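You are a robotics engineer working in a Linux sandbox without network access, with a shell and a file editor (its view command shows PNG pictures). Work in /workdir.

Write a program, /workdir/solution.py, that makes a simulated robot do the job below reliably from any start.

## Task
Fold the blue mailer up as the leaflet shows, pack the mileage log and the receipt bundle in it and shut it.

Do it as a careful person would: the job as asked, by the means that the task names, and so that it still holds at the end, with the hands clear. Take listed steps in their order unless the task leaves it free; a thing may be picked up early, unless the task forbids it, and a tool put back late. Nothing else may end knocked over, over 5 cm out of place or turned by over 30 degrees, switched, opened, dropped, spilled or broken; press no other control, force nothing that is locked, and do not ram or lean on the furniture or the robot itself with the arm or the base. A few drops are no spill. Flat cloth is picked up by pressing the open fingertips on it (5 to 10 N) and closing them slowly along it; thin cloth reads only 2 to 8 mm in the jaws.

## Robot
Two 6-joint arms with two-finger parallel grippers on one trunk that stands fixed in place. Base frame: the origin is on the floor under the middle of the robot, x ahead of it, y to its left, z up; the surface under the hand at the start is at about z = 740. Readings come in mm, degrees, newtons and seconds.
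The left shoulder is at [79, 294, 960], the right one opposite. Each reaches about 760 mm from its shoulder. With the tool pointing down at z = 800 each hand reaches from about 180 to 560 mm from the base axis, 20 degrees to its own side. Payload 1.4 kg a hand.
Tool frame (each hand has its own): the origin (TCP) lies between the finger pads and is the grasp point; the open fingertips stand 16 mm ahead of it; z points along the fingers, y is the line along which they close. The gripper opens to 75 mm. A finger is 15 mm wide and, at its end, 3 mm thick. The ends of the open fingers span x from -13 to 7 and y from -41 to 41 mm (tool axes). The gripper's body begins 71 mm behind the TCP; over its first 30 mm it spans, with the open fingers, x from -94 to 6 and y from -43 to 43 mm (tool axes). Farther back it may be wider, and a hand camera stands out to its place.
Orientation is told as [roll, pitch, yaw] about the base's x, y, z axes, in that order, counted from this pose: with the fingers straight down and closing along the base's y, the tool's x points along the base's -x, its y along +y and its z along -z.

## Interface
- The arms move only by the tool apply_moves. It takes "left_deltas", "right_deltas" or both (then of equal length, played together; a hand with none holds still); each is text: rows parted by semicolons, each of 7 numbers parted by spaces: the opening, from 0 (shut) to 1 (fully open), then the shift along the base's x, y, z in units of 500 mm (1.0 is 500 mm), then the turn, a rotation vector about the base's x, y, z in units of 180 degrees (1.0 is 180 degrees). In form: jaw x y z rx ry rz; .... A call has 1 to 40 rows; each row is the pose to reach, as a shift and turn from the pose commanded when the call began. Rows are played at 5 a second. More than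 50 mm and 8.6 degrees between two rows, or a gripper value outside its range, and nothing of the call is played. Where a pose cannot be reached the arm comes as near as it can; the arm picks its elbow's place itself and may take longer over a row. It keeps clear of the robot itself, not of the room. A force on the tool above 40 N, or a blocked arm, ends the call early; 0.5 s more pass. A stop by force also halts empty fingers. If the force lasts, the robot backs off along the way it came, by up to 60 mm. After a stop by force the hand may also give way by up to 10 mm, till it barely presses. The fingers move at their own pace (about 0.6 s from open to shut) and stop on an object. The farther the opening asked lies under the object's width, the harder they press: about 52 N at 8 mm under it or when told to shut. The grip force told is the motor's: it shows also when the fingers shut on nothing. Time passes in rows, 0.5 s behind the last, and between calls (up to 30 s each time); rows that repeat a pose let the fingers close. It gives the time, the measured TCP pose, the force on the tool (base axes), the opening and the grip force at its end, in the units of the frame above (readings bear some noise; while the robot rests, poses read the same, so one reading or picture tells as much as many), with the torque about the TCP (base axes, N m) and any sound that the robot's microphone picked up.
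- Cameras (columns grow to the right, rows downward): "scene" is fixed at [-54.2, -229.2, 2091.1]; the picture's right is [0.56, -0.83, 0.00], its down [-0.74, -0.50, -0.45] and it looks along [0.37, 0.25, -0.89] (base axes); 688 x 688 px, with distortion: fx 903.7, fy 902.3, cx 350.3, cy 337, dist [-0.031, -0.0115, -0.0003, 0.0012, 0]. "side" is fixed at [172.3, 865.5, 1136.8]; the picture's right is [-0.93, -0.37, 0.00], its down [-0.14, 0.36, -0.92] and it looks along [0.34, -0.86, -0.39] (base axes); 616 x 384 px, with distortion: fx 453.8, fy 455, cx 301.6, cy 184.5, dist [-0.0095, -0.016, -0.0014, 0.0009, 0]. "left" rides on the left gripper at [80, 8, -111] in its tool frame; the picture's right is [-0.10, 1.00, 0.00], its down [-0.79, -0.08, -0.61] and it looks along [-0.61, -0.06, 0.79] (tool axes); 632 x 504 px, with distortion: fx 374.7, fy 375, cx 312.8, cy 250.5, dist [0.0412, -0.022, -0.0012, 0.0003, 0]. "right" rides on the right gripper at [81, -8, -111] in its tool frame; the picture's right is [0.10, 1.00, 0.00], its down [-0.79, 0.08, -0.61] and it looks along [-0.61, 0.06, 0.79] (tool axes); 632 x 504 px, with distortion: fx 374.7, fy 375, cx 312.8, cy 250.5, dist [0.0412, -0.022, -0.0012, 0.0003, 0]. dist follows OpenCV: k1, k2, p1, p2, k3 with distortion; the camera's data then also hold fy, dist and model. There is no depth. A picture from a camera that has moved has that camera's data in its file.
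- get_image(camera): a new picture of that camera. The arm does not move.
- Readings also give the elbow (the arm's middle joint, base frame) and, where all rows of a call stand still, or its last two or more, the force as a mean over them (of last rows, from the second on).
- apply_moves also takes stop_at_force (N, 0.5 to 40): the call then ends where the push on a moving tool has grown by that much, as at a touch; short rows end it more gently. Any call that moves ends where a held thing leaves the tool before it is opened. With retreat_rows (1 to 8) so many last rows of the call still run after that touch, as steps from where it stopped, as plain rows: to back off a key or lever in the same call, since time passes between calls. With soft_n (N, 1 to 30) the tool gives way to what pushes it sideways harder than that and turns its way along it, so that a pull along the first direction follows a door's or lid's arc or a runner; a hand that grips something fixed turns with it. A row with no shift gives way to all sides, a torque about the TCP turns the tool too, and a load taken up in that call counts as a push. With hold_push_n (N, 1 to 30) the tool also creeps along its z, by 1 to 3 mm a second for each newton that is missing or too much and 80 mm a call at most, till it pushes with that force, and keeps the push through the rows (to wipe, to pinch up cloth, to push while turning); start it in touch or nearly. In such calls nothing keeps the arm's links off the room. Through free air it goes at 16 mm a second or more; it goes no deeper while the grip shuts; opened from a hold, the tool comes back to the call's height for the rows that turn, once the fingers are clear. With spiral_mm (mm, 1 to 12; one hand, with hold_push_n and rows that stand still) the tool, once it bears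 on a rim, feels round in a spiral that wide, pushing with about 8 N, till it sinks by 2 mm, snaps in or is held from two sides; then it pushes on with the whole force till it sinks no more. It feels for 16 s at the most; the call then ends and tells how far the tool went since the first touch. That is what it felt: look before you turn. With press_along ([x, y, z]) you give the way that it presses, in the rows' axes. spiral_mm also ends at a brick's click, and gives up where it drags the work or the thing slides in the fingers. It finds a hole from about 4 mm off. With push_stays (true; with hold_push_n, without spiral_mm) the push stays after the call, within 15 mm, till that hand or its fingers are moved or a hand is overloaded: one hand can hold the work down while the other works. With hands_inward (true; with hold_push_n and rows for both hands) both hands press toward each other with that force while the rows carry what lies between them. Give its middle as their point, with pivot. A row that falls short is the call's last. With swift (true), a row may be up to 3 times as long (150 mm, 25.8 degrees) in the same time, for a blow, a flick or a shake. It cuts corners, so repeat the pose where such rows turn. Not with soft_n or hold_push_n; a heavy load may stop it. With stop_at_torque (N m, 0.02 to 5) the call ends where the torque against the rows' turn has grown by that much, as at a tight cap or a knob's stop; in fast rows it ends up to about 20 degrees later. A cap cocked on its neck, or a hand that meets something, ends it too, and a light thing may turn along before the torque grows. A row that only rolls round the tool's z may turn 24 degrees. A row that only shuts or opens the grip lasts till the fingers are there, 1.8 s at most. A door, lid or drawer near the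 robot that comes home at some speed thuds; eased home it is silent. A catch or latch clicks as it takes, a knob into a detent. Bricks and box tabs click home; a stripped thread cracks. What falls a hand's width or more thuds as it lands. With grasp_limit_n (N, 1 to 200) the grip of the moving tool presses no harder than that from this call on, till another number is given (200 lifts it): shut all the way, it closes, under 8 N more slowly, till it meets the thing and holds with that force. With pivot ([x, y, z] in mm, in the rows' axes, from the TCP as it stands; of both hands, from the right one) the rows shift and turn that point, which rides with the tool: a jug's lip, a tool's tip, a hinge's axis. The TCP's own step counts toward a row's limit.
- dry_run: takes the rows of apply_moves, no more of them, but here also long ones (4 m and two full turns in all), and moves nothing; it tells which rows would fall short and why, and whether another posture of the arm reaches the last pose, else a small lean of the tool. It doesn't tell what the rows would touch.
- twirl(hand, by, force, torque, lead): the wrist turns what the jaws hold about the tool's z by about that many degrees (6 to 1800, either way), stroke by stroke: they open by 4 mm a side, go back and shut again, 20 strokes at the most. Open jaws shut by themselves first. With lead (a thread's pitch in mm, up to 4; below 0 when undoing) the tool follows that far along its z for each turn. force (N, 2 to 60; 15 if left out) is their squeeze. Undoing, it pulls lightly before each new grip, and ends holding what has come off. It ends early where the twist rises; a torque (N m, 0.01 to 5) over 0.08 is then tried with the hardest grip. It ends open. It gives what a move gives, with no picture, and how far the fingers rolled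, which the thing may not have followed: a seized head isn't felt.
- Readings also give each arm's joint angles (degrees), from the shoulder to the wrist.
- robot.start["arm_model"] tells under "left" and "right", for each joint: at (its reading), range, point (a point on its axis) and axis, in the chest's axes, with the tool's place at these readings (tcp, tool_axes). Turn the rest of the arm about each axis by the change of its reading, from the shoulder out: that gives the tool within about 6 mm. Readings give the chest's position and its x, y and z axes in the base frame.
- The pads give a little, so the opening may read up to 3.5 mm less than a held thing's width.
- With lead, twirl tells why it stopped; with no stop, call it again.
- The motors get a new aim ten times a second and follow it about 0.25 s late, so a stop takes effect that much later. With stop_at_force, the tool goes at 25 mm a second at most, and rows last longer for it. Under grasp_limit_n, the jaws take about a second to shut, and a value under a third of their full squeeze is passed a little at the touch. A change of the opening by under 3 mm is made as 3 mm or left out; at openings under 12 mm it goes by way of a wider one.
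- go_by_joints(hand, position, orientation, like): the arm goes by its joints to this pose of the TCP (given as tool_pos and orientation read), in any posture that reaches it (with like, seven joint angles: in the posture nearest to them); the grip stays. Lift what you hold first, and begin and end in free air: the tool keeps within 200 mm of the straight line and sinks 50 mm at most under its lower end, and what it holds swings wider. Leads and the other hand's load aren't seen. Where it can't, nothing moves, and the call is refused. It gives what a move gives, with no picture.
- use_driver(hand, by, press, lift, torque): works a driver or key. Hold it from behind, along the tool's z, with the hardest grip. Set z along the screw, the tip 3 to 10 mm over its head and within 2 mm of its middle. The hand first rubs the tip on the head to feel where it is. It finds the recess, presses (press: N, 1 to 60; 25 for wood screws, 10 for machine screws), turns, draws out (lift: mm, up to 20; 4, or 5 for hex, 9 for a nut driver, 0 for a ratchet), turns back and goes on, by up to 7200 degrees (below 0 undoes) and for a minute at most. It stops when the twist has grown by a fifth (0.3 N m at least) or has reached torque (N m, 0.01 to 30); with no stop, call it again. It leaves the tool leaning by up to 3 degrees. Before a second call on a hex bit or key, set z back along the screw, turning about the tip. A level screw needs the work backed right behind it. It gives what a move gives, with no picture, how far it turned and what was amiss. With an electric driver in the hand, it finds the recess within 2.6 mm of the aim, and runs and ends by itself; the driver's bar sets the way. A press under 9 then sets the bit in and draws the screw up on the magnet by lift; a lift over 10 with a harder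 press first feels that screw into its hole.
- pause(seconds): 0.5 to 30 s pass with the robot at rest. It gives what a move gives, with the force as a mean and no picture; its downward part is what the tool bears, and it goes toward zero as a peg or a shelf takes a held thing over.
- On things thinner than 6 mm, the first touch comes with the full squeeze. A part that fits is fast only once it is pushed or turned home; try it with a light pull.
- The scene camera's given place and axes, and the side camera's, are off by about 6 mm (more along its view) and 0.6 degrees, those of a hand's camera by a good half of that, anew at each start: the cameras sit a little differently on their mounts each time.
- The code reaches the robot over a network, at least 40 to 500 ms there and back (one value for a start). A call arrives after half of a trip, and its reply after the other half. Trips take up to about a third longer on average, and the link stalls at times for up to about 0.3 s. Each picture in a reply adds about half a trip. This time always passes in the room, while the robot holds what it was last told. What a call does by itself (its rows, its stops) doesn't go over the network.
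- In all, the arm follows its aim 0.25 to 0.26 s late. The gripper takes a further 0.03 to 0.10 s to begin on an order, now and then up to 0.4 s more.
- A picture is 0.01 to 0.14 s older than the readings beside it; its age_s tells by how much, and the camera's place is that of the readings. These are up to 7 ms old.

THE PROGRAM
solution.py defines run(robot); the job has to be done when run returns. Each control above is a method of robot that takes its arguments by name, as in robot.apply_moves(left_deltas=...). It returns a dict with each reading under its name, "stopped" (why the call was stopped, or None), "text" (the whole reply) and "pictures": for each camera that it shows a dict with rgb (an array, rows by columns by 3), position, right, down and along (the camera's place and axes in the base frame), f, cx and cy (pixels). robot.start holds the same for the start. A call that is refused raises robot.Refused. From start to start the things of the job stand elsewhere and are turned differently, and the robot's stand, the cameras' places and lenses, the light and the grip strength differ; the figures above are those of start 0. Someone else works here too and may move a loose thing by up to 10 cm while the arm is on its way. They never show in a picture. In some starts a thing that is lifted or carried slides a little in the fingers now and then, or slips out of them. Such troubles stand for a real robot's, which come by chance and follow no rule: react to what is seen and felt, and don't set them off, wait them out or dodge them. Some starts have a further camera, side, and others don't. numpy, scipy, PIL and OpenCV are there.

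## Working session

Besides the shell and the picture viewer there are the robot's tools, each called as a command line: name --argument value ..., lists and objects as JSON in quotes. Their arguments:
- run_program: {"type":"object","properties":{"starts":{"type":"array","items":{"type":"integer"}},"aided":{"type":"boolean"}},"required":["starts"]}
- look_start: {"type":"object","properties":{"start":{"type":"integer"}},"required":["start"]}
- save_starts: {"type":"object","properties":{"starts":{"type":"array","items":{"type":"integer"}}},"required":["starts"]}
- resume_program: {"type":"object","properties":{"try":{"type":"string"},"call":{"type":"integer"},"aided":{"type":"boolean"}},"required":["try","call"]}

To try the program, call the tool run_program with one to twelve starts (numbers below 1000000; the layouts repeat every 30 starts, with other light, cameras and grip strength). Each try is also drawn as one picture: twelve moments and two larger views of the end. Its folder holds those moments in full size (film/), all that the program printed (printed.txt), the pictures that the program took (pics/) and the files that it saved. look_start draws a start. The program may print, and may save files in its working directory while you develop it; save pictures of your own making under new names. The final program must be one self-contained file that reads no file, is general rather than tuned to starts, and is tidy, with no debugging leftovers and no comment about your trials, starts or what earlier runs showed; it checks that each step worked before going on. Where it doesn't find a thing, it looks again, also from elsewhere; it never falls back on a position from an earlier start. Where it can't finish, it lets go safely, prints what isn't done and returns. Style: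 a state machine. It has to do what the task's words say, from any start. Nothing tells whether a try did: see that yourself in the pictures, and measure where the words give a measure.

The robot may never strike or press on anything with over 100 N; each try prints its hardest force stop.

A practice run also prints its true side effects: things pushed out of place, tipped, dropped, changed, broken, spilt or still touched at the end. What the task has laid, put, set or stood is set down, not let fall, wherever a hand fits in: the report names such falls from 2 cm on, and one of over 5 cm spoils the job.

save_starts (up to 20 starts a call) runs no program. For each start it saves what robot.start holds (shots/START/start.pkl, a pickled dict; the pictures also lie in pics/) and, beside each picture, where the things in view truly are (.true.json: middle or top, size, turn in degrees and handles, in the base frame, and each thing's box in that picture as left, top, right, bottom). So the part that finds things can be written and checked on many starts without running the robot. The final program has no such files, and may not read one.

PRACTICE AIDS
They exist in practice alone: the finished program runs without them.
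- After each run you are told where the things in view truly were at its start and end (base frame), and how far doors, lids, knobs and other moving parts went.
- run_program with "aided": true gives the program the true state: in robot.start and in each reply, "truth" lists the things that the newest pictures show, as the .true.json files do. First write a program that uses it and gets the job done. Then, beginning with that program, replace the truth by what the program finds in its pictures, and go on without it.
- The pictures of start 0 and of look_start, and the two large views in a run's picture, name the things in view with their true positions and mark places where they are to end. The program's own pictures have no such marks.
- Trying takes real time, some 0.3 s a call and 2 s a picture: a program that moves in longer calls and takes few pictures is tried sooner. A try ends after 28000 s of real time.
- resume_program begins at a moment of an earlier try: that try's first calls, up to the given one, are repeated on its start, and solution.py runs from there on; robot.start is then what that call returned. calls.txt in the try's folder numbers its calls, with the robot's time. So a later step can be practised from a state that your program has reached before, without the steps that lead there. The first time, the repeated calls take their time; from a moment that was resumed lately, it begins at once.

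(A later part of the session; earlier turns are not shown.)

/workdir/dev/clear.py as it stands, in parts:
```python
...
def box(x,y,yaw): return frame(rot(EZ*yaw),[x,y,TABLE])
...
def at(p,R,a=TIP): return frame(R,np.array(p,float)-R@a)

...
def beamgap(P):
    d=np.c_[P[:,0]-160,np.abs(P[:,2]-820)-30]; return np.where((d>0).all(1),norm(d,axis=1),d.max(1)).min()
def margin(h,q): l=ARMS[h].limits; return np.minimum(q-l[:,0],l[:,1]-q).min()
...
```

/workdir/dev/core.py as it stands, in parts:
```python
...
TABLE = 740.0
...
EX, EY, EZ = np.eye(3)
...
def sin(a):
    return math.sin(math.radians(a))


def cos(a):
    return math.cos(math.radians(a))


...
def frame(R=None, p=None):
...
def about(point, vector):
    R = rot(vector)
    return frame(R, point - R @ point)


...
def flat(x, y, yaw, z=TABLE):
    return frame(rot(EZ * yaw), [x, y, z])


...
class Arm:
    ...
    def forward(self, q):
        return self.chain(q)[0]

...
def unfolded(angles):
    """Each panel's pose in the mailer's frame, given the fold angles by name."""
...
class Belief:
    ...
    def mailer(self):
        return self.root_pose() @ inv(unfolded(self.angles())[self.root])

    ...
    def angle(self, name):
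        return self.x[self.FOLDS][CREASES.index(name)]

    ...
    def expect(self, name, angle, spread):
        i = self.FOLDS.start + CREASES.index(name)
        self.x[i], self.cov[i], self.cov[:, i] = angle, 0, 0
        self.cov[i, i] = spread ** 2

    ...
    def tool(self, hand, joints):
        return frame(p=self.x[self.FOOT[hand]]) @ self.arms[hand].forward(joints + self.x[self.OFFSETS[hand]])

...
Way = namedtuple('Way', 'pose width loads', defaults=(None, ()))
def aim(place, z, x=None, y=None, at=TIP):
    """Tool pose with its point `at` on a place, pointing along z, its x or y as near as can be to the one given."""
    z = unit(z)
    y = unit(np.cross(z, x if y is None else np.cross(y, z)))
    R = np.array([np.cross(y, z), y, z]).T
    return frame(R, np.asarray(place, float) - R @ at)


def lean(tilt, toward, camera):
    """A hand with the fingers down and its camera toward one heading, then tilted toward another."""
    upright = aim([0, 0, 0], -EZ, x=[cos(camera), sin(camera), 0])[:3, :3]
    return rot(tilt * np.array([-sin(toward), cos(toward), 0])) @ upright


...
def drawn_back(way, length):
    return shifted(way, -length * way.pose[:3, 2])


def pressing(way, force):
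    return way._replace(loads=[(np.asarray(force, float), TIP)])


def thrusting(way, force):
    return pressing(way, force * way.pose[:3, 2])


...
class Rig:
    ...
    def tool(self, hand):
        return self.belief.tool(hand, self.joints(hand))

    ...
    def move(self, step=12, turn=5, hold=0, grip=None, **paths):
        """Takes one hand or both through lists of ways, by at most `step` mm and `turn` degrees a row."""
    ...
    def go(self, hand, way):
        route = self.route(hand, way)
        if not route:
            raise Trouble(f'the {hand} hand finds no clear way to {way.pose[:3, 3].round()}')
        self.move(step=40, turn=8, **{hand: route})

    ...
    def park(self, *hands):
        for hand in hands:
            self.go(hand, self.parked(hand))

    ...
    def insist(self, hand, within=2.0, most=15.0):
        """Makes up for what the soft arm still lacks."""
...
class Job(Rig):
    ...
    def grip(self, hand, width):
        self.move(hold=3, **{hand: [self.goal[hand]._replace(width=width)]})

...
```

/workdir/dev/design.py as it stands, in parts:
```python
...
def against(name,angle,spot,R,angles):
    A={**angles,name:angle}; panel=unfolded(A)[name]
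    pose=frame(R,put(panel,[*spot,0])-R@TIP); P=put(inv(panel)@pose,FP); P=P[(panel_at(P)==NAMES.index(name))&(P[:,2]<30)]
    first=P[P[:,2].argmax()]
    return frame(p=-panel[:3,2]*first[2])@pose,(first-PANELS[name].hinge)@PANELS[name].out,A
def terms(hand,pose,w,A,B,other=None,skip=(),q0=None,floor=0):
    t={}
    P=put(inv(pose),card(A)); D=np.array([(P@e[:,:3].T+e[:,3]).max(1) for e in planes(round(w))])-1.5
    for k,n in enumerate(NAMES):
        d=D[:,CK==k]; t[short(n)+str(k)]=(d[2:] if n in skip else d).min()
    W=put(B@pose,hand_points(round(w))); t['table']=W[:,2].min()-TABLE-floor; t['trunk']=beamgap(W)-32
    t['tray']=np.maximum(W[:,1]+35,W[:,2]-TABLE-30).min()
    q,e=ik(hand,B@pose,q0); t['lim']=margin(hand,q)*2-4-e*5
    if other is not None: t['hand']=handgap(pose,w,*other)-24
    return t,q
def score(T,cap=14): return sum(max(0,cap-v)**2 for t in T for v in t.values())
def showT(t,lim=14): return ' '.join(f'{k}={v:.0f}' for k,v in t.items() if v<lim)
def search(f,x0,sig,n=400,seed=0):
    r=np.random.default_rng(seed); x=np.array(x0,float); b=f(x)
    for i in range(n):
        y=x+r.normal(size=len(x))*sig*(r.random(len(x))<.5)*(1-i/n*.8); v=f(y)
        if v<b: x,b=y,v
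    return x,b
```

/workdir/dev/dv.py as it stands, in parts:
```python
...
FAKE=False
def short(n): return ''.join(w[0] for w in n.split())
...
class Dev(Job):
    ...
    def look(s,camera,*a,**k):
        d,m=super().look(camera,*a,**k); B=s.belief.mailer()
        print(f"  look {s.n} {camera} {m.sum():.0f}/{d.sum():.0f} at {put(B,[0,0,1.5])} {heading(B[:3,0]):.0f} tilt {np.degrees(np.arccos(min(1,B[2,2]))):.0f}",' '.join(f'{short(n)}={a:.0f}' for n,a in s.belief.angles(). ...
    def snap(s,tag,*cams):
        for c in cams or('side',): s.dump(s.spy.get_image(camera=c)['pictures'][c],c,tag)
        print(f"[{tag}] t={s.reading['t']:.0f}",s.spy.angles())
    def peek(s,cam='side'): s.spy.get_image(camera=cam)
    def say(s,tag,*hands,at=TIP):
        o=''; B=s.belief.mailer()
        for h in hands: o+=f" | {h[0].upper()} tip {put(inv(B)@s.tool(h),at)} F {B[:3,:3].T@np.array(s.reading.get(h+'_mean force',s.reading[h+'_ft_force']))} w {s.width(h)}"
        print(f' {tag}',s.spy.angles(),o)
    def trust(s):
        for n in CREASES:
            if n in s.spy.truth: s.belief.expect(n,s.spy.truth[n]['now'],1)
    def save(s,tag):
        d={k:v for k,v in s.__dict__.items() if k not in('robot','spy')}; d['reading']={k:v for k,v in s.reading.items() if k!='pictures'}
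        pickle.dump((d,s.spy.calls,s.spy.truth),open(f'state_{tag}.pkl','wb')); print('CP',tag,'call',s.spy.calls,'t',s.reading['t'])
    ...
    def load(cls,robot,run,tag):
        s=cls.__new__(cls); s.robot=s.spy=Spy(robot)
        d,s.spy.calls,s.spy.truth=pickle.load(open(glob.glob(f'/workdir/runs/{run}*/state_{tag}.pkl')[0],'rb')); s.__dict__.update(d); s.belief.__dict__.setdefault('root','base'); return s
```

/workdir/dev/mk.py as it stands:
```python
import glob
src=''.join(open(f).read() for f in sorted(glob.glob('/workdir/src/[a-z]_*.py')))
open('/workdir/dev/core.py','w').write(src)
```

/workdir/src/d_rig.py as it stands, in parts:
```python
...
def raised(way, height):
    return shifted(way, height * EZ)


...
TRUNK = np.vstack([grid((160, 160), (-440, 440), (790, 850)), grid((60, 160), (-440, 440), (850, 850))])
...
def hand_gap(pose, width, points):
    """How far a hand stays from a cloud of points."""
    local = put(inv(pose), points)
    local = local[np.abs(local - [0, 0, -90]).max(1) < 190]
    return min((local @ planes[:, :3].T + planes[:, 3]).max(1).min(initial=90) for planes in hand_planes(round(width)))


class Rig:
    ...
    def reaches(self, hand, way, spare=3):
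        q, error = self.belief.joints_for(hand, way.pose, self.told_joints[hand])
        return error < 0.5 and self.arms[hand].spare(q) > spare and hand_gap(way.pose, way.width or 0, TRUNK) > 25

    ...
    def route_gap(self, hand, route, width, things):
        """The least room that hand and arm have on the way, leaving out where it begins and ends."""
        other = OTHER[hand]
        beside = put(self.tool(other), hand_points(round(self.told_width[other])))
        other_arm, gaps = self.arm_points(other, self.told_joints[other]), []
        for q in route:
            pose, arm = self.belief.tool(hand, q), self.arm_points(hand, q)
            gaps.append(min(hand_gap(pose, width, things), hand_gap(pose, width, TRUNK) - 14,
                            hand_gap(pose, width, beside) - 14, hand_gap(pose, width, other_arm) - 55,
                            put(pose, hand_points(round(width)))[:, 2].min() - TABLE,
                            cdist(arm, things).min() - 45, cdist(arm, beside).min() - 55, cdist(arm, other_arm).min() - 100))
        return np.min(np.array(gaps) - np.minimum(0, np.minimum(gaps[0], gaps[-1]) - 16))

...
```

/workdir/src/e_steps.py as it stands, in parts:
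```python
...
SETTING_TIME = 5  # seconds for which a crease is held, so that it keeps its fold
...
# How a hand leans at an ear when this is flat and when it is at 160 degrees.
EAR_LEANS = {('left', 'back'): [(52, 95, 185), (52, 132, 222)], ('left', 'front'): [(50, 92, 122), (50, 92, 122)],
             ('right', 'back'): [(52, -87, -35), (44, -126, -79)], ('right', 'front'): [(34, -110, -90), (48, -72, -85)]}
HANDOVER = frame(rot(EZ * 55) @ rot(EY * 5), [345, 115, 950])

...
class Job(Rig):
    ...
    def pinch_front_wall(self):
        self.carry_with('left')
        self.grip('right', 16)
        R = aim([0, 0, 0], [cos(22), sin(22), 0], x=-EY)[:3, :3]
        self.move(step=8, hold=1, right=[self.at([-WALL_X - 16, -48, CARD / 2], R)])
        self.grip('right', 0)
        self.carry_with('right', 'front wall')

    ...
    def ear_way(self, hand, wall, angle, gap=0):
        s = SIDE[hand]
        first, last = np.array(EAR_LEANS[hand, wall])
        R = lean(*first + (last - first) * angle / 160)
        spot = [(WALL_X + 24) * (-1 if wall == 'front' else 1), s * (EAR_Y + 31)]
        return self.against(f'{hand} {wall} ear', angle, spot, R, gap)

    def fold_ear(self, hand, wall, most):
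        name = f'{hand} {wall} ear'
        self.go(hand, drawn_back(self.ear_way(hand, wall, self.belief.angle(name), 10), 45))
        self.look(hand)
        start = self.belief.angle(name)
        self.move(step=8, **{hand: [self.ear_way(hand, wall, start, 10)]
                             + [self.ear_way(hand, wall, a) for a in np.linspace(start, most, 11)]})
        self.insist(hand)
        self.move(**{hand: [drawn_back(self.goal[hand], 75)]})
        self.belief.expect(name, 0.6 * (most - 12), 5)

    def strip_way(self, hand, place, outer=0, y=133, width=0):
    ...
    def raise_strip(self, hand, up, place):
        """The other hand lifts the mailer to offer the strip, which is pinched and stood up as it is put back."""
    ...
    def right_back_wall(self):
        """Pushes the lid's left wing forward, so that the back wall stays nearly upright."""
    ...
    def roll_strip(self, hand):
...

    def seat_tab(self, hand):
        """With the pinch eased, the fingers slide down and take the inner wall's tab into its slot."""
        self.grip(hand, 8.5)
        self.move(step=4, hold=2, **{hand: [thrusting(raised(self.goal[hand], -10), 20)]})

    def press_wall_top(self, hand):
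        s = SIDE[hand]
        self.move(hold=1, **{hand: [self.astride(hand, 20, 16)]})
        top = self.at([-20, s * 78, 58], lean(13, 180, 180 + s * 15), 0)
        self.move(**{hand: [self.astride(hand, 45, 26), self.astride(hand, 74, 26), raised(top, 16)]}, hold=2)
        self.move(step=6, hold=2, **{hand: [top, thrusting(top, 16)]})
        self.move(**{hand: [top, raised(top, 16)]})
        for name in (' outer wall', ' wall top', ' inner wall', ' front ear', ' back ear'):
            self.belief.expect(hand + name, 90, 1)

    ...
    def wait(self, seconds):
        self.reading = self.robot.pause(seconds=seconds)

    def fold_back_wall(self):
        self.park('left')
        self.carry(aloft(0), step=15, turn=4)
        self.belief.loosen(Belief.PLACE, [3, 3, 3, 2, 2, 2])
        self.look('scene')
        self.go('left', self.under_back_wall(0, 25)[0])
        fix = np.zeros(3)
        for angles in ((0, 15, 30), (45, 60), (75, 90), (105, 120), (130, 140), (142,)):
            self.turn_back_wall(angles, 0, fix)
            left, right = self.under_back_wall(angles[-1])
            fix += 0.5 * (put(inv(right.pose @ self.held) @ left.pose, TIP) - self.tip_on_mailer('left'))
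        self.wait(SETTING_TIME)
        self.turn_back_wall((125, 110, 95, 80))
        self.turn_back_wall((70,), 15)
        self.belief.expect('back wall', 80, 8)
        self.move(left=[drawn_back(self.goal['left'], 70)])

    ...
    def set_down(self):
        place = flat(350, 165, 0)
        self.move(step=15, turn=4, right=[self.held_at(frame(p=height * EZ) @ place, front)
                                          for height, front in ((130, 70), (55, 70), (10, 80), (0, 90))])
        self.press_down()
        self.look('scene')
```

```bash
cd /workdir; python3 - <<'E'
p='src/e_steps.py'; s=open(p).read()
s=s.replace("R = aim([0, 0, 0], [cos(22), sin(22), 0], x=-EY)[:3, :3]","R = aim([0, 0, 0], [cos(30), sin(30), 0], x=-EY)[:3, :3]")
s=s.replace("""('left', 'back'): [(52, 95, 185), (52, 132, 222)], ('left', 'front'): [(50, 92, 122), (50, 92, 122)],""","""('left', 'back'): [(49, 100, 209), (48, 152, 199)], ('left', 'front'): [(39, 119, 97), (50, 72, 87)],""")
s=s.replace('''        self.insist(hand)
        self.move(**{hand: [drawn_back(self.goal[hand], 75)]})
        self.belief.expect(name, 0.6 * (most - 12), 5)
''','''        self.wait(SETTING_TIME)
        self.move(step=10, **{hand: [self.ear_way(hand, wall, a)._replace(loads=()) for a in np.linspace(most, 75, 4)]})
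        self.move(**{hand: [drawn_back(self.goal[hand], 75)]})
        self.belief.expect(name, 92, 5)
''')
a=s.index("    def seat_tab"); b=s.index("    def press_wall_top")
s=s[:a]+'''    def seat_tab(self, hand):
        """As the pinch is eased, the fingers slide down and take the inner wall's tab into its slot."""
        way = thrusting(Way(self.tool(hand), 3), 17)
        self.move(step=5, hold=1, **{hand: [way]})
        self.move(hold=4, **{hand: [way._replace(width=8.5)]})

'''+s[b:]
open(p,'w').write(s)
E
cd dev; python3 mk.py; cat > exp.py <<'E'
from dv import *
def run(robot):
    g=Dev(robot); b=g.belief
    for f in 'find_mailer calibrate take_by_slot lift_blank pinch_base leave_slot fold_back_wall fold_front_wall set_down'.split():
        getattr(g,f)()
    g.peek(); g.trust(); g.save('down'); h='left'
    for w in('back','front'):
        if FAKE:
            g.go(h,drawn_back(g.ear_way(h,w,0,10),45))
            for a in(0,50,100,148): g.move(left=[g.ear_way(h,w,a)]); b.expect(f'left {w} ear',a,1); g.say(w+str(a))
            g.move(left=[drawn_back(g.goal[h],75)]); b.expect(f'left {w} ear',90,1)
        else: g.fold_ear(h,w,148); g.snap(w); g.trust()
    g.save('ears'); g.park(h)
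    g.raise_strip(h,flat(360,60,12,TABLE+90)@about([0,-48,0],EX*20),flat(350,160,0)); g.snap('raised'); g.trust(); g.look(h); g.save('raised')
    g.right_back_wall(); g.snap('nudged'); g.trust(); g.save('nudged')
    g.roll_strip(h); g.snap('shut'); g.say('',h); g.save('shut')
    g.seat_tab(h); g.snap('seated'); g.say('',h)
    g.press_wall_top(h); g.snap('pressed'); g.save('pressed')
E
python3 fake.py | cut -c1-230
```

```text
back0 t=161  L [ 61.2 110.9  23.3] q[-19  51  98  41  42   5]: lbe=-0f  R [-46.5 -48.   17.5] q[ 56  46  98  18  75 -30]: fw=-2f rfe=4f gap 105
back50 t=163  L [ 31.5 105.   28.5] q[-20  36 125  15  41   9]: lbe=1f  R [-46.5 -48.   17.5] q[ 56  46  98  18  75 -30]: fw=-2f rfe=4f gap 96
back100 t=164  L [19.8 79.  30.6] q[-14  25 146 -18  47  19]: lbe=1f  R [-46.5 -48.   17.5] q[ 56  46  98  18  75 -30]: fw=-2f rfe=4f gap 69
back148 t=166  L [30.8 55.9 28.6] q[ -3  21 155 -40  64  27]: lbe=1f  R [-46.5 -48.   17.5] q[ 56  46  98  18  75 -30]: fw=-2f rfe=4f gap 45
TRUNK move left
TRUNK move left
TRUNK move left
TRUNK go left
TRUNK go left
TRUNK go left
TRUNK go left
TRUNK go left
TRUNK go left
TRUNK go left
TRUNK go left
TRUNK go left
TRUNK go left
TRUNK go left
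TRUNK go left
TRUNK go left
front0 t=177  L [-50.  110.9  25.5] q[-12   5 158   3  53 -91]: lfe=-0f  R [-46.5 -48.   17.5] q[ 56  46  98  18  75 -30]: fw=-2f rfe=4f gap 64
front50 t=179  L [-28.2 106.3  25.5] q[ -13   17  143   19   46 -100]: lfe=-0f  R [-46.5 -48.   17.5] q[ 56  46  98  18  75 -30]: fw=-2f rfe=4f gap 68
front100 t=180  L [-14.7  81.9  25.5] q[  -9   27  129   35   43 -103]: lfe=-0f  R [-46.5 -48.   17.5] q[ 56  46  98  18  75 -30]: fw=-2f rfe=4f gap 52
front148 t=181  L [-25.6  56.4  25.5] q[  -4   34  121   49   44 -105]: lfe=-0f  R [-46.5 -48.   17.5] q[ 56  46  98  18  75 -30]: fw=-2f rfe=4f gap 36Traceback (most recent call last):
  File "/workdir/dev/fake.py", line 47, in <module>
    import exp; exp.FAKE=True; t=time.time(); exp.run(Fake()); print('cpu',round(time.time()-t,1))
                                              ~~~~~~~^^^^^^^^
  File "/workdir/dev/exp.py", line 11, in run
    g.move(left=[drawn_back(g.goal[h],75)]); b.expect(f'left {w} ear',90,1)
    ~~~~~~^^^^^^^^^^^^^^^^^^^^^^^^^^^^^^^^^
  File "/workdir/dev/core.py", line 697, in move
    q = self.order_for(hand, way, last[hand][2])
  File "/workdir/dev/core.py", line 686, in order_for
    raise Trouble(f'the {hand} hand cannot reach {way.pose[:3, 3].round()}')
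core.Trouble: the left hand cannot reach [342. 287. 826.]
```

```bash
cd /workdir/dev; python3 - <<'E'
s=open('design.py').read()
s=s.replace("t['trunk']=beamgap(W)-32","t['trunk']=beamgap(W)-32; V=W[W[:,1]>-40]; t['leaf']=((480+.65*(V[:,2]-TABLE)-V[:,0]).min(initial=99))*.84")
s=s.replace("t['lim']=margin(hand,q)*2-4-e*5","t['lim']=margin(hand,q)*2-6-e*5")
open('design.py','w').write(s)
E
cat > o2.py <<'E'
from design import *
import sys
hand=sys.argv[1]; s=SIDE[hand]; bx,by=map(float,sys.argv[2:4]); B=box(bx,by,0)
LOCK={'front wall':90,'back wall':90,'left front ear':90,'left back ear':90,'left outer wall':90,'left wall top':90,'left inner wall':90}
if hand=='left':
    other=(unfolded({'front wall':90})['front wall']@aim([-WALL_X-16,-48,1.5],[cos(30),sin(30),0],x=-EY),2); A0={'front wall':90,'back wall':72}
else: other=(at([-27,79.9,25],lean(13,180,180)),9); A0=LOCK
X0={('left','back'):[49,100,209,48,152,199],('left','front'):[39,100,97,45,80,90],('right','back'):[52,-87,-35,44,-126,-79],('right','front'):[34,-110,-90,48,-72,-85]}
for wall in('back','front'):
    name=f'{hand} {wall} ear'; A1=dict(A0,**{f'{hand} back ear':92*(wall=='front')})
    def ev(x,pr=False):
        T=[]; q=None
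        for a in(0,50,100,155):
            R=lean(*(x[:3]+(x[3:6]-x[:3])*a/160))
            pose,lever,A=against(name,a,[(WALL_X+24)*(1 if wall=='back' else -1),s*(EAR_Y+31)],R,A1)
            P=[pose]
            if a==0: n=unfolded(A)[name][:3,2]; P=[frame(p=-10*n-35*pose[:3,2])@pose,pose]
            if a==155: P=[pose,frame(p=45*EZ)@pose]
            for p in P:
                t,q=terms(hand,p,0,A,B,other,skip=(name,),q0=q)
                if p is pose: t['lever']=(lever-18)*1.5
                for k in list(t):
                    if k.startswith(short(wall+' wall')): t[k]+=5
                T.append(t)
                if pr: print('  ',a,showT(t),q.round())
        return score(T)+.003*((x[:3]-x[3:6])**2).sum()
    x,b=search(ev,X0[hand,wall],[4,10,10]*2,350); print(name,x.round(),round(b)); ev(x,True)
E
(python3 o2.py left 360 165 > /tmp/a & python3 o2.py right 360 200 > /tmp/b; wait); cat /tmp/a /tmp/b
```

```text
left back ear [ 50. 135. 206.  56. 141. 206.] 0
   0  [-21.  32. 129.  -7.  45.  16.]
   0  [-18.  37. 129. -15.  47.  20.]
   50  [-20.  29. 141. -21.  45.  19.]
   100  [-15.  27. 150. -34.  48.  26.]
   155 l3=14 llw7=14 [ -9.  31. 151. -47.  52.  33.]
   155  [ -9.  17. 151. -33.  52.  33.]
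left front ear [ 42. 110.  96.  53.  84.  90.] 23
   0  [ -22.    6.  148.   29.   48. -108.]
   0  [-15.  12. 149.  14.  48. -98.]
   50 low8=14 [ -15.   21.  138.   24.   45. -103.]
   100 lever=13 [ -11.   28.  129.   32.   41. -103.]
   155 b0=13 fw1=12 liw10=11 [  -7.   32.  125.   39.   39. -105.]
   155 hand=12 [  -7.   24.  123.   49.   39. -105.]
right back ear [  55. -104.  -39.   44. -121.  -68.] 332
   0  [ 37.  40. 119. -28.  59. -89.]
   0 rlw13=8 tray=13 [ 41.  46. 115. -31.  62. -87.]
   50 row14=13 [ 48.  41. 123. -33.  72. -76.]
   100 fw1=8 rfe11=11 rlw13=12 row14=13 [ 55.  42. 116. -25.  82. -65.]
   155 b0=13 fw1=8 bw2=13 l3=12 rfe11=8 rlw13=4 lever=12 [ 57.  46. 101. -11.  88. -56.]
   155 l3=8 tf4=12 rlw13=10 [ 57.  40. 100.  -4.  88. -56.]
right front ear [ 37. -95. -91.  46. -81. -85.] 3
   0  [ 53.  28. 117.   3.  71. -31.]
   0  [ 53.  36. 112.   1.  71. -30.]
   50  [ 49.  39. 107.   2.  66. -35.]
   100 rbe12=13 rlw13=14 lever=13 [ 48.  44.  99.   5.  62. -36.]
   155 b0=14 fw1=14 [ 50.  47.  95.   5.  58. -35.]
   155  [ 50.  41.  93.  12.  58. -35.]
```

```bash
cd /workdir; python3 - <<'E'
p='src/e_steps.py'; s=open(p).read()
a=s.index("EAR_LEANS = "); b=s.index("HANDOVER = ")
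s=s[:a]+"""EAR_LEANS = {('left', 'back'): [(50, 135, 206), (56, 141, 206)], ('left', 'front'): [(42, 110, 96), (53, 84, 90)],
             ('right', 'back'): [(55, -104, -39), (44, -121, -68)], ('right', 'front'): [(37, -95, -91), (46, -81, -85)]}
"""+s[b:]
s=s.replace('''        self.move(step=10, **{hand: [self.ear_way(hand, wall, a)._replace(loads=()) for a in np.linspace(most, 75, 4)]})
        self.move(**{hand: [drawn_back(self.goal[hand], 75)]})
''','''        self.move(step=8, **{hand: [self.ear_way(hand, wall, 120), raised(self.ear_way(hand, wall, 85), 5),
                                    raised(self.ear_way(hand, wall, 85), 50)]})
''').replace("self.belief.angle(name), 10), 45))\n        self.look(hand)","self.belief.angle(name), 10), 35))\n        self.look(hand)").replace("place = flat(350, 165, 0)","place = flat(360, 165, 0)")
open(p,'w').write(s)
p='src/d_rig.py'; s=open(p).read()
s=s.replace("hand_gap(pose, width, things), hand_gap(pose, width, TRUNK) - 14,","hand_gap(pose, width, things), hand_gap(self.arms[hand].forward(q), width, TRUNK) - 16,")
s=s.replace("hand_gap(way.pose, way.width or 0, TRUNK) > 25","hand_gap(self.arms[hand].forward(q), way.width or 0, TRUNK) > 25")
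open(p,'w').write(s)
p='dev/exp.py'; s=open(p).read()
s=s.replace("g.move(left=[drawn_back(g.goal[h],75)]);","g.move(left=[raised(g.goal[h],45)]);").replace("w,0,10),45))","w,0,10),35))").replace("flat(350,160,0)","flat(360,160,0)")
open(p,'w').write(s)
E
cd dev; python3 mk.py; python3 fake.py | uniq | cut -c1-230 | tail -12
```

```text
front0 t=180  L [-51.  110.9  25.5] q[-15  12 149  14  48 -97]: lfe=-0f  R [-46.5 -48.   17.5] q[ 55  47  96  20  75 -31]: fw=-2f rfe=4f gap 72
front50 t=181  L [-27.6 105.6  25.5] q[ -15   21  138   23   43 -102]: lfe=0f  R [-46.5 -48.   17.5] q[ 55  47  96  20  75 -31]: fw=-2f rfe=4f gap 73
front100 t=183  L [-14.8  81.2  25.5] q[ -10   27  130   32   40 -102]: lfe=-0f  R [-46.5 -48.   17.5] q[ 55  47  96  20  75 -31]: fw=-2f rfe=4f gap 56
front148 t=184  L [-24.9  56.8  25.5] q[  -7   31  126   40   39 -103]: lfe=0f  R [-46.5 -48.   17.5] q[ 55  47  96  20  75 -31]: fw=-2f rfe=4f gap 43
raised t=216  L [-43.4  87.7 126.3] q[ 11  -8 135  33  92  11]:   R [-46.5 -48.   17.5] q[ 55  46  97  19  75 -31]: fw=-2f rfe=4f gap 39
nudged t=226  L [ 30.6 140.3 152. ] q[-20  34  89  71  47 -21]:   R [-46.5 -48.   17.5] q[ 55  46  97  19  75 -31]: fw=-2f rfe=4f gap 100
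shut t=242  L [-27.   79.9  22. ] q[ 12  18 135  15  93  12]: fw=5f lfe=0f  R [-46.5 -48.   17.5] q[ 55  46  97  19  75 -31]: fw=-2f rfe=4f gap 33
 t=242  L [-27.   79.9  22. ] q[ 12  18 135  15  93  12]: fw=5f lfe=0f  R [-46.5 -48.   17.5] q[ 55  46  97  19  75 -31]: fw=-2f rfe=4f gap 33
seated t=245  L [-27.   79.9  22. ] q[ 12  20 136  10  94  12]: fw=5f lfe=2f  R [-46.5 -48.   17.5] q[ 55  46  97  19  75 -31]: fw=-2f rfe=4f gap 35
 t=245  L [-27.   79.9  22. ] q[ 12  20 136  10  94  12]: fw=5f lfe=2f  R [-46.5 -48.   17.5] q[ 55  46  97  19  75 -31]: fw=-2f rfe=4f gap 35
pressed t=254  L [-20.  78.  74.] q[ 10  10 130  28  92  25]:   R [-46.5 -48.   17.5] q[ 55  46  97  19  75 -31]: fw=-2f rfe=4f gap 28
cpu 1.9
```

run_program --starts '[27]' --aided true

```text
start 27: the program ran to its end; ended at 283 s after 108 calls; force stops 0; side effects: records box front is still touched; records box left inner is still touched; picture: runs/058_start27/film.png
truly, at the start (base frame, mm): blue mailer middle [377.0, 93.0, 741.0], turned -98.0 degrees; mileage log middle [536.0, -284.0, 752.0], turned -127.0 degrees; blue mailer inside top [381.0, 93.0, 743.0], turned -98.0 degrees; receipt bundle middle [461.0, -219.0, 752.0], turned -136.0 degrees; blue mailer front wall middle [304.0, 103.0, 741.0], turned to 0.0 degrees (shut 90.0, open 0.0); blue mailer right front ear middle [292.0, 4.0, 741.0], turned to -0.0 degrees (shut 90.0, open 0.0); blue mailer right outer wall middle [362.0, -17.0, 741.0], turned to -0.0 degrees (shut 90.0, open 0.0); blue mailer left front ear middle [319.0, 202.0, 741.0], turned to -0.0 degrees (shut 90.0, open 0.0); blue mailer back wall middle [451.0, 83.0, 741.0], turned to -0.0 degrees (shut 90.0, open 0.0); blue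 mailer left outer wall middle [392.0, 203.0, 741.0], turned to -0.0 degrees (shut 90.0, open 0.0); blue mailer right wall top middle [358.0, -47.0, 741.0], turned to -0.0 degrees (shut 90.0, open 0.0); blue mailer right back ear middle [436.0, -15.0, 741.0], turned to 0.0 degrees (shut 90.0, open 0.0); blue mailer left wall top middle [396.0, 234.0, 741.0], turned to -0.0 degrees (shut 90.0, open 0.0); blue mailer right inner wall middle [354.0, -77.0, 741.0], turned to -0.0 degrees (shut 90.0, open 0.0); blue mailer left back ear middle [462.0, 183.0, 741.0], turned to 0.0 degrees (shut 90.0, open 0.0); blue mailer left inner wall middle [400.0, 264.0, 741.0], turned to -0.0 degrees (shut 90.0, open 0.0)
truly, at the end (base frame, mm): blue mailer middle [364.0, 157.0, 741.0], turned -91.0 degrees; mileage log middle [536.0, -284.0, 752.0], turned -127.0 degrees; blue mailer inside top [368.0, 157.0, 743.0], turned -91.0 degrees; receipt bundle middle [461.0, -219.0, 752.0], turned -136.0 degrees; blue mailer left inner wall middle [365.0, 249.0, 801.0], turned to 69.5 degrees (shut 90.0, open 0.0); blue mailer right front ear middle [315.0, 58.0, 767.0], turned to -0.3 degrees (shut 90.0, open 0.0); blue mailer front wall middle [317.0, 158.0, 769.0], turned to 89.0 degrees (shut 90.0, open 0.0); blue mailer left front ear middle [338.0, 238.0, 768.0], turned to 89.5 degrees (shut 90.0, open 0.0); blue mailer left wall top middle [365.0, 274.0, 789.0], turned to 37.4 degrees (shut 90.0, open 0.0); blue mailer left outer wall middle [365.0, 257.0, 764.0], turned to 52.7 degrees (shut 90.0, open 0.0); blue mailer left back ear middle [398.0, 239.0, 771.0], turned to 82.2 degrees (shut 90.0, open 0.0); blue mailer right outer wall middle [362.0, 46.0, 742.0], turned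 to 0.7 degrees (shut 90.0, open 0.0); blue mailer left lid wing middle [433.0, 248.0, 839.0], turned to 1.2 degrees (shut 90.0, open 0.0); blue mailer right wall top middle [362.0, 15.0, 742.0], turned to -0.0 degrees (shut 90.0, open 0.0); blue mailer right back ear middle [415.0, 57.0, 767.0], turned to -1.3 degrees (shut 90.0, open 0.0); blue mailer back wall middle [417.0, 156.0, 768.0], turned to 76.7 degrees (shut 90.0, open 0.0)
truly, parts that move: blue mailer front wall turns from 90 (shut) to 0 (open) degrees: 0 at the start, -2.9 to 134.5 on the way, 89 at the end; blue mailer right front ear turns from 90 (shut) to 0 (open) degrees: -0 at the start, -0.3 to -0 on the way, -0.3 at the end; blue mailer right outer wall turns from 90 (shut) to 0 (open) degrees: -0 at the start, -0.3 to 0.8 on the way, 0.7 at the end; blue mailer left front ear turns from 90 (shut) to 0 (open) degrees: -0 at the start, -2 to 157.3 on the way, 89.5 at the end; blue mailer back wall turns from 90 (shut) to 0 (open) degrees: -0 at the start, -0.2 to 138.9 on the way, 76.7 at the end; blue mailer left outer wall turns from 90 (shut) to 0 (open) degrees: -0 at the start, -2.5 to 90.4 on the way, 52.7 at the end; blue mailer right wall top turns from 90 (shut) to 0 (open) degrees: -0 at the start, -0 to -0 on the way, -0 at the end; blue mailer right back ear turns from 90 (shut) to 0 (open) degrees: 0 at the start, -1.4 to 0 on the way, -1.3 at the end
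```

```bash
cd /workdir; ./lg | tail -22; grep CP runs/058*/log.txt; python3 dev/sheet.py -c side -n 4 -w 400
```

```text
/workdir/runs/058_start27
  look 8 left 98/98 at [369.6  93.8 741.5] -7 tilt 0  | TRUE box [377.0, 93.0, 741.0] -8 tilt 0 
  look 9 left 80/83 at [342.8 115.9 948.2] 55 tilt 5  | TRUE box [348.0, 114.0, 947.0] 54 tilt 5 
  look 10 scene 255/263 at [ 348.    58.3 1056.8] 83 tilt 86  | TRUE box [354.0, 59.0, 1060.0] 63 tilt 85 fw=-3
  look 11 scene 282/283 at [427.5  36.9 972.9] 42 tilt 43 bw=75 | TRUE box [433.0, 36.0, 975.0] 23 tilt 43 fw=-1 bw=75 lbe=-1 rbe=-1
  look 12 scene 108/184 at [357.3 166.2 741.5] 1 tilt 0 fw=91 bw=75 | TRUE box [364.0, 166.0, 741.0] 0 tilt 0 fw=90 bw=69 l=-1 lfe=-2 lbe=-1 rbe=-1
  look 13 left 78/78 at [357.4 166.  741.5] 1 tilt 0 fw=90 bw=68 | TRUE box [364.0, 166.0, 741.0] 0 tilt 0 fw=90 bw=69 lfe=-2 lbe=-1 rbe=-1
[back] t=192 box [364.0, 166.0, 741.0] 0 tilt 0 fw=90 bw=58 lfe=-2 lbe=82 rbe=-1
  look 15 left 172/179 at [358.  166.1 741.5] 0 tilt 0 fw=90 bw=57 lbe=81 | TRUE box [364.0, 166.0, 741.0] 0 tilt 0 fw=90 bw=58 lfe=-2 lbe=82 rbe=-1
[front] t=215 box [364.0, 165.0, 741.0] 0 tilt 0 fw=90 bw=59 lfe=92 lbe=82 rbe=-1
  look 17 scene 280/284 at [358.   57.5 848. ] 10 tilt 20 fw=57 bw=60 lfe=92 lbe=82 | TRUE box [362.0, 57.0, 849.0] 12 tilt 20 fw=57 bw=60 l=-1 lfe=92 lbe=82 rbe=-1
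  look 18 left 125/128 at [358.   57.3 847.9] 11 tilt 20 fw=57 bw=60 lfe=91 lbe=82 | TRUE box [362.0, 57.0, 849.0] 12 tilt 20 fw=57 bw=60 lfe=92 lbe=82 rbe=-1
[raised] t=245 box [364.0, 157.0, 741.0] -1 tilt 0 fw=89 bw=60 lfe=92 lbe=82 low=43 lwt=1 liw=1 rbe=-1
  look 20 left 124/136 at [358.5 157.5 741.5] -0 tilt 0 fw=88 bw=60 lfe=92 lbe=82 low=42 | TRUE box [364.0, 157.0, 741.0] -1 tilt 0 fw=89 bw=60 lfe=92 lbe=82 low=43 lwt=1 liw=1 rbe=-1
[nudged] t=256 box [364.0, 157.0, 741.0] -1 tilt 0 fw=89 bw=78 lfe=92 llw=1 lwt=1 liw=1 rbe=-1
[shut] t=271 box [364.0, 157.0, 741.0] -1 tilt 0 fw=89 bw=77 lfe=90 lbe=90 llw=1 low=90 lwt=66 liw=114 rbe=-1
  box [364.0, 157.0, 741.0] -1 tilt 0 fw=89 bw=77 lfe=90 lbe=90 llw=1 low=90 lwt=66 liw=114 rbe=-1  | L tip [-26.7  80.4  24.9] F [-0.9  0.3  2.2] w 8.6
[seated] t=275 box [364.0, 157.0, 742.0] -1 tilt 0 fw=89 bw=77 lfe=90 lbe=90 llw=1 low=90 lwt=62 liw=118 rbe=-1
  box [364.0, 157.0, 742.0] -1 tilt 0 fw=89 bw=77 lfe=90 lbe=90 llw=1 low=90 lwt=62 liw=118 rbe=-1  | L tip [-27.4  81.5  13.6] F [-0.2 -0.3  3.1] w 8.6
[pressed] t=282 box [364.0, 157.0, 741.0] -1 tilt 0 fw=89 bw=77 lfe=90 lbe=82 llw=1 low=53 lwt=37 liw=70 rbe=-1
CP down call 64 t 172.2
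CP ears call 76 t 214.6
CP raised call 90 t 244.6
CP nudged call 94 t 255.6
CP shut call 100 t 270.9
CP pressed call 108 t 282.4
/workdir/runs/058_start27
```

```bash
cd /workdir/dev; cat > o1.py <<'E'
from design import *
A0={'front wall':90,'left front ear':90,'left back ear':90,'left outer wall':90,'left wall top':70,'left inner wall':110}
B=box(360,160,0); other=(at([-27,79.9,22],lean(13,180,180)),9)
for name,spot in (('back wall',[WALL_X+44,-60]),('lid',[LID_X+18,-55]),('right lid wing',[135,-88])):
  def ev(x,pr=False):
    T=[];q=None
    for a in (58,76,94):
        pose,lever,A=against(name,a if name=='back wall' else 0,spot,lean(*x[:3]),dict(A0,**{'back wall':a}))
        for p in [pose]+[frame(p=10*EX-35*pose[:3,2])@pose]*(a==58):
            t,q=terms('right',p,0,A,B,other,skip=(name,'lid','back wall','right back ear'),q0=q)
            T.append(t)
            if pr: print('  ',a,showT(t),q.round(),round(lever))
    return score(T)
  r=min((search(ev,x0,[5,8,12],120) for x0 in ([60,-85,-20],[60,-85,190])),key=lambda r:r[1]); print(name,*r); ev(r[0],True)
E
time python3 o1.py
```

```text
back wall [  57.1 -114.5  147.8] 2168.6560161246325
   58 rlw13=-8 leaf=2 tray=4 [ 33.  54. 105. -32.  63.  79.] 51
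   58 rlw13=-2 tray=10 [ 30.  49. 110. -31.  61.  77.] 51
   76 rlw13=-11 tray=10 [ 34.  51. 109. -32.  64.  79.] 55
   94 rlw13=-10 tray=14 [ 36.  48. 113. -34.  65.  80.] 52
lid [  59.3 -123.9  -27.2] 2059.44030373833
   58 fw1=11 rfe11=14 rbe12=10 rlw13=-8 [  46.   50.  114.  -42.   81. -102.] 12
   58 rlw13=-5 [  44.   44.  121.  -43.   80. -103.] 12
   76 fw1=14 rfe11=8 rlw13=-8 [  48.   45.  118.  -42.   83. -101.] 13
   94 fw1=9 l3=11 tf4=8 rfe11=10 rlw13=-10 [  50.   41.  122.  -42.   85. -100.] 26
right lid wing [ 56.5 -93.7 -30.2] 0
   58  [  32.   45.  103.   -9.   48. -101.] 31
   58  [  28.   41.  104.   -3.   45. -105.] 31
   76  [ 34.  39. 108. -10.  49. -99.] 26
   94  [ 36.  34. 114. -12.  50. -97.] 32
real	0m11.507s
user	0m11.434s
sys	0m0.093s
```

```bash
cd /workdir/dev; cat > exp.py <<'E'
from dv import *
def run(robot):
    g=Dev.load(robot,'058','shut'); b=g.belief; h='left'; g.trust()
    for n,a in (('back wall',77),('left outer wall',90),('left wall top',66),('left inner wall',114),('left back ear',90),('left front ear',90)): b.expect(n,a,1)
    def st(t): g.peek(); g.say(t,'left','right')
    vise=g.goal['right']
    g.move(left=[thrusting(Way(g.tool(h),3),6)],right=[vise._replace(loads=())],hold=1)
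    g.grip('right',24); g.move(right=[drawn_back(g.goal['right'],70)]); st('R off')
    W=lambda a,gap=0:g.against('right lid wing',0,[135,-78],lean(56,-84,-30),gap,{'back wall':a})._replace(loads=())
    X=b.mailer()[:3,0]
    g.go('right',drawn_back(W(77,10),35)._replace(width=0)); g.move(right=[W(77,10),W(77)],hold=1); st('by')
    for a,f in((85,2),(92,3),(96,4)):
        g.move(right=[pressing(W(a),-f*X)],hold=2); st(f'{a}')
    g.move(right=[W(80),drawn_back(W(77,10),35)]); st('left'); g.snap('pushed')
    g.go('right',drawn_back(vise,60)._replace(width=24)); g.move(right=[vise._replace(width=24,loads=())],hold=1); st('astride'); g.grip('right',0); g.move(right=[vise],hold=1); st('vise'); g.save('vise')
    way=thrusting(Way(g.tool(h),3),17)
    g.move(step=5,hold=1,left=[way]); st('thrust')
    g.move(hold=4,left=[way._replace(width=8.5)]); st('eased')
    g.move(hold=2,left=[way._replace(width=12)]); st('12')
    g.press_wall_top(h); g.snap('pressed'); g.save('pressed')
E
python3 fake.py | uniq | cut -c1-230 | tail -22
```

```text
R off t=276  L [-27.   79.9  22. ] q[ 14  18 136  11  94  13]: lfe=-0f low=-3f lwt=-2f liw=-3f  R [-48.6 -80.5  80.8] q[ 52  32  99  25  72 -32]:  gap 59
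by t=283  L [-27.   79.9  22. ] q[ 14  18 136  11  94  13]: lfe=-0f low=-3f lwt=-2f liw=-3f  R [ 95.8 -78.   82.4] q[  32   44   95    9   42 -101]: rlw=-10f gap 102
85 t=285  L [-27.   79.9  22. ] q[ 14  18 136  11  94  13]: lfe=-0f low=-3f lwt=-2f liw=-3f  R [ 84.1 -78.   88.5] q[ 33  41  98  10  40 -99]: rlw=-8f gap 95
92 t=286  L [-27.   79.9  22. ] q[ 14  18 136  11  94  13]: lfe=-0f low=-3f lwt=-2f liw=-3f  R [ 73.  -78.   92.4] q[ 34  39 101   9  40 -98]: l=4f rlw=-8f gap 88
96 t=288  L [-27.   79.9  22. ] q[ 14  18 136  11  94  13]: lfe=-0f low=-3f lwt=-2f liw=-3f  R [ 66.5 -78.   94. ] q[ 35  38 103   9  40 -97]: l=4f rlw=-8f gap 82
left t=291  L [-27.   79.9  22. ] q[ 14  18 136  11  94  13]: lfe=-0f low=-3f lwt=-2f liw=-3f  R [ 108.6 -106.9  100.2] q[  28   41   93   17   39 -106]:  gap 131
pushed t=291  L [-27.   79.9  22. ] q[ 14  18 136  11  94  13]: lfe=-0f low=-3f lwt=-2f liw=-3f  R [ 108.6 -106.9  100.2] q[  28   41   93   17   39 -106]:  gap 131
LIMIT go right
astride t=299  L [-27.   79.9  22. ] q[ 14  18 136  11  94  13]: lfe=-0f low=-3f lwt=-2f liw=-3f  R [-47.1 -45.4  20.3] q[ 54  44  94  17  74 -29]:  gap 25
vise t=302  L [-27.   79.9  22. ] q[ 14  18 136  11  94  13]: lfe=-0f low=-3f lwt=-2f liw=-3f  R [-47.1 -45.4  20.3] q[ 54  47  96  20  75 -29]: fw=-2f gap 31
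thrust t=303  L [-27.   79.9  22. ] q[ 14  20 137   9  95  13]: lfe=-0f low=-3f lwt=-2f liw=-3f  R [-47.1 -45.4  20.3] q[ 54  47  96  20  75 -29]: fw=-2f gap 30
eased t=305  L [-27.   79.9  22. ] q[ 14  20 137   9  95  13]: lfe=2f low=-1f lwt=1f liw=-0f  R [-47.1 -45.4  20.3] q[ 54  47  96  20  75 -29]: fw=-2f gap 30
12 t=307  L [-27.   79.9  22. ] q[ 14  20 137   9  95  13]: lfe=4f low=1f lwt=3f liw=2f  R [-47.1 -45.4  20.3] q[ 54  47  96  20  75 -29]: fw=-2f gap 30
pressed t=315  L [-20.  78.  74.] q[ 12   9 130  25  94  26]:   R [-47.1 -45.4  20.3] q[ 54  47  96  20  75 -29]: fw=-2f gap 29
cpu 0.4
```

```bash
cd /workdir/dev; sed -i "s/for name,spot in .*/for name,spot in (('right lid wing',[135,-80]),('right lid wing',[150,-84])):/; s/for x0 in (\[60,-85,-20\],\[60,-85,190\])/for x0 in ([50,-85,185],)/; s/            T.append(t)/            t['flare']=14-abs(lever+WING_Y+spot[1]); T.append(t)/" o1.py; python3 o1.py
```

```text
right lid wing [  27.5 -104.   181.9] 1095.3475244145043
   58 tf4=5 leaf=-10 flare=9 [34. 65. 47. 47. 72. 35.] 13
   58 leaf=2 flare=9 [32. 62. 45. 52. 71. 34.] 13
   76 tf4=4 flare=7 [36. 56. 60. 43. 73. 37.] 15
   94 tf4=5 flare=8 [39. 46. 76. 36. 74. 40.] 14
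right lid wing [ 27.1 -92.6 176.3] 1142.3148013536593
   58 tf4=11 leaf=-13 flare=9 [32. 76. 23. 65. 68. 39.] 17
   58 leaf=-4 lim=10 flare=9 [30. 71. 25. 68. 67. 37.] 17
   76 tf4=11 flare=10 [34. 58. 53. 52. 69. 41.] 16
   94 tf4=11 flare=13 [37. 48. 70. 45. 69. 44.] 13
```

```bash
cd /workdir/dev; sed -i "s/for x0 in (\[50,-85,185\],)/for x0 in ([40,-60,-80],[30,-90,-120])/; s/\[135,-80\]),('right lid wing',\[150,-84\])/[135,-90]),('right lid wing',[160,-100])/; s/t\['flare'\]=14-abs(lever+WING_Y+spot\[1\])/t['flare']=14-.3*abs(lever+WING_Y+spot[1])/" o1.py; python3 o1.py
```

```text
right lid wing [  55.7 -105.   -78.2] 0.08307385542834977
   58 flare=14 [ 34.  43. 102. -13.  58. -53.] 18
   58 flare=14 [ 31.  38. 105. -10.  55. -55.] 18
   76 flare=14 [ 36.  38. 107. -13.  59. -51.] 18
   94 flare=14 [ 39.  32. 114. -16.  61. -49.] 17
right lid wing [ 48.9 -85.  -60.7] 0.07222404249993017
   58 flare=14 [ 30.  50.  74.  29.  47. -78.] 28
   58 flare=14 [ 27.  49.  71.  37.  46. -83.] 28
   76 flare=14 [ 33.  40.  87.  25.  48. -75.] 28
   94 flare=14 [ 36.  32.  99.  19.  50. -72.] 27
```

```bash
cd /workdir/dev; sed -i "s/\[135,-78\],lean(56,-84,-30)/[135,-88],lean(55,-103,-78)/" exp.py; python3 fake.py | uniq | cut -c1-230 | cut -d' ' -f1,20- | tail -13
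```

```text
by 94  13]: lfe=-0f low=-3f lwt=-2f liw=-3f  R [ 95.6 -88.   82.5] q[ 35  38 103  -7  57 -50]: rlw=-8f gap 98
85 94  13]: lfe=-0f low=-3f lwt=-2f liw=-3f  R [ 84.1 -88.   88.5] q[ 36  36 106  -6  56 -49]: rlw=-8f gap 97
92 94  13]: lfe=-0f low=-3f lwt=-2f liw=-3f  R [ 66.4 -88.   91.9] q[ 38  33 111  -7  56 -48]: rlw=-4f gap 97
96 94  13]: lfe=-0f low=-3f lwt=-2f liw=-3f  R [ 57.1 -88.   92.6] q[ 39  32 113  -8  56 -47]: rlw=2f gap 97
left 94  13]: lfe=-0f low=-3f lwt=-2f liw=-3f  R [  99.  -115.9  100.7] q[ 31  34 106  -4  54 -53]:  gap 118
pushed 94  13]: lfe=-0f low=-3f lwt=-2f liw=-3f  R [  99.  -115.9  100.7] q[ 31  34 106  -4  54 -53]:  gap 118
astride 94  13]: lfe=-0f low=-3f lwt=-2f liw=-3f  R [-47.1 -45.4  20.3] q[ 54  44  94  17  74 -29]:  gap 25
vise 94  13]: lfe=-0f low=-3f lwt=-2f liw=-3f  R [-47.1 -45.4  20.3] q[ 54  47  96  20  75 -29]: fw=-2f gap 31
thrust  95  13]: lfe=-0f low=-3f lwt=-2f liw=-3f  R [-47.1 -45.4  20.3] q[ 54  47  96  20  75 -29]: fw=-2f gap 30
eased  95  13]: lfe=2f low=-1f lwt=1f liw=-0f  R [-47.1 -45.4  20.3] q[ 54  47  96  20  75 -29]: fw=-2f gap 30
12  95  13]: lfe=4f low=1f lwt=3f liw=2f  R [-47.1 -45.4  20.3] q[ 54  47  96  20  75 -29]: fw=-2f gap 30
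pressed  26]:   R [-47.1 -45.4  20.3] q[ 54  47  96  20  75 -29]: fw=-2f gap 29
cpu
```

resume_program --try "058_start27" --call 100 --aided true

```text
start 27: the program ran to its end; ended at 310 s after 33 calls; force stops 0; side effects: records box front is still touched; records box left inner is still touched; picture: runs/059_start27/film.png
truly, at the start (base frame, mm): blue mailer middle [377.0, 93.0, 741.0], turned -98.0 degrees; mileage log middle [536.0, -284.0, 752.0], turned -127.0 degrees; blue mailer inside top [381.0, 93.0, 743.0], turned -98.0 degrees; receipt bundle middle [461.0, -219.0, 752.0], turned -136.0 degrees; blue mailer front wall middle [304.0, 103.0, 741.0], turned to 0.0 degrees (shut 90.0, open 0.0); blue mailer right front ear middle [292.0, 4.0, 741.0], turned to -0.0 degrees (shut 90.0, open 0.0); blue mailer right outer wall middle [362.0, -17.0, 741.0], turned to -0.0 degrees (shut 90.0, open 0.0); blue mailer left front ear middle [319.0, 202.0, 741.0], turned to -0.0 degrees (shut 90.0, open 0.0); blue mailer back wall middle [451.0, 83.0, 741.0], turned to -0.0 degrees (shut 90.0, open 0.0); blue mailer left outer wall middle [392.0, 203.0, 741.0], turned to -0.0 degrees (shut 90.0, open 0.0); blue mailer right wall top middle [358.0, -47.0, 741.0], turned to -0.0 degrees (shut 90.0, open 0.0); blue mailer right back ear middle [436.0, -15.0, 741.0], turned to 0.0 degrees (shut 90.0, open 0.0); blue mailer left wall top middle [396.0, 234.0, 741.0], turned to -0.0 degrees (shut 90.0, open 0.0); blue mailer right inner wall middle [354.0, -77.0, 741.0], turned to -0.0 degrees (shut 90.0, open 0.0); blue mailer left back ear middle [462.0, 183.0, 741.0], turned to 0.0 degrees (shut 90.0, open 0.0); blue mailer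 left inner wall middle [400.0, 264.0, 741.0], turned to -0.0 degrees (shut 90.0, open 0.0)
truly, at the end (base frame, mm): blue mailer middle [367.0, 164.0, 741.0], turned -91.0 degrees; mileage log middle [536.0, -284.0, 752.0], turned -127.0 degrees; blue mailer inside top [371.0, 164.0, 743.0], turned -91.0 degrees; receipt bundle middle [461.0, -219.0, 752.0], turned -136.0 degrees; blue mailer right front ear middle [319.0, 65.0, 767.0], turned to -0.3 degrees (shut 90.0, open 0.0); blue mailer left inner wall middle [368.0, 255.0, 800.0], turned to 74.4 degrees (shut 90.0, open 0.0); blue mailer left front ear middle [340.0, 245.0, 768.0], turned to 89.7 degrees (shut 90.0, open 0.0); blue mailer front wall middle [320.0, 165.0, 769.0], turned to 88.4 degrees (shut 90.0, open 0.0); blue mailer left wall top middle [368.0, 281.0, 789.0], turned to 34.9 degrees (shut 90.0, open 0.0); blue mailer right outer wall middle [366.0, 53.0, 742.0], turned to 0.5 degrees (shut 90.0, open 0.0); blue mailer left outer wall middle [368.0, 264.0, 764.0], turned to 53.4 degrees (shut 90.0, open 0.0); blue mailer left back ear middle [402.0, 247.0, 772.0], turned to 82.2 degrees (shut 90.0, open 0.0); blue mailer right wall top middle [366.0, 23.0, 742.0], turned to -0.0 degrees (shut 90.0, open 0.0); blue mailer left lid wing middle [439.0, 255.0, 838.0], turned to 1.2 degrees (shut 90.0, open 0.0); blue mailer right back ear middle [420.0, 64.0, 766.0], turned to -1.3 degrees (shut 90.0, open 0.0); blue mailer back wall middle [421.0, 164.0, 768.0], turned to 75.2 degrees (shut 90.0, open 0.0)
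truly, parts that move: blue mailer front wall turns from 90 (shut) to 0 (open) degrees: 0 at the start, -2.9 to 134.5 on the way, 88.4 at the end; blue mailer right front ear turns from 90 (shut) to 0 (open) degrees: -0 at the start, -0.3 to -0 on the way, -0.3 at the end; blue mailer right outer wall turns from 90 (shut) to 0 (open) degrees: -0 at the start, -0.3 to 0.8 on the way, 0.5 at the end; blue mailer left front ear turns from 90 (shut) to 0 (open) degrees: -0 at the start, -2 to 157.3 on the way, 89.7 at the end; blue mailer back wall turns from 90 (shut) to 0 (open) degrees: -0 at the start, -0.2 to 138.9 on the way, 75.2 at the end; blue mailer left outer wall turns from 90 (shut) to 0 (open) degrees: -0 at the start, -2.5 to 90.4 on the way, 53.4 at the end; blue mailer right wall top turns from 90 (shut) to 0 (open) degrees: -0 at the start, -0 to -0 on the way, -0 at the end; blue mailer right back ear turns from 90 (shut) to 0 (open) degrees: 0 at the start, -1.4 to 0 on the way, -1.3 at the end
```

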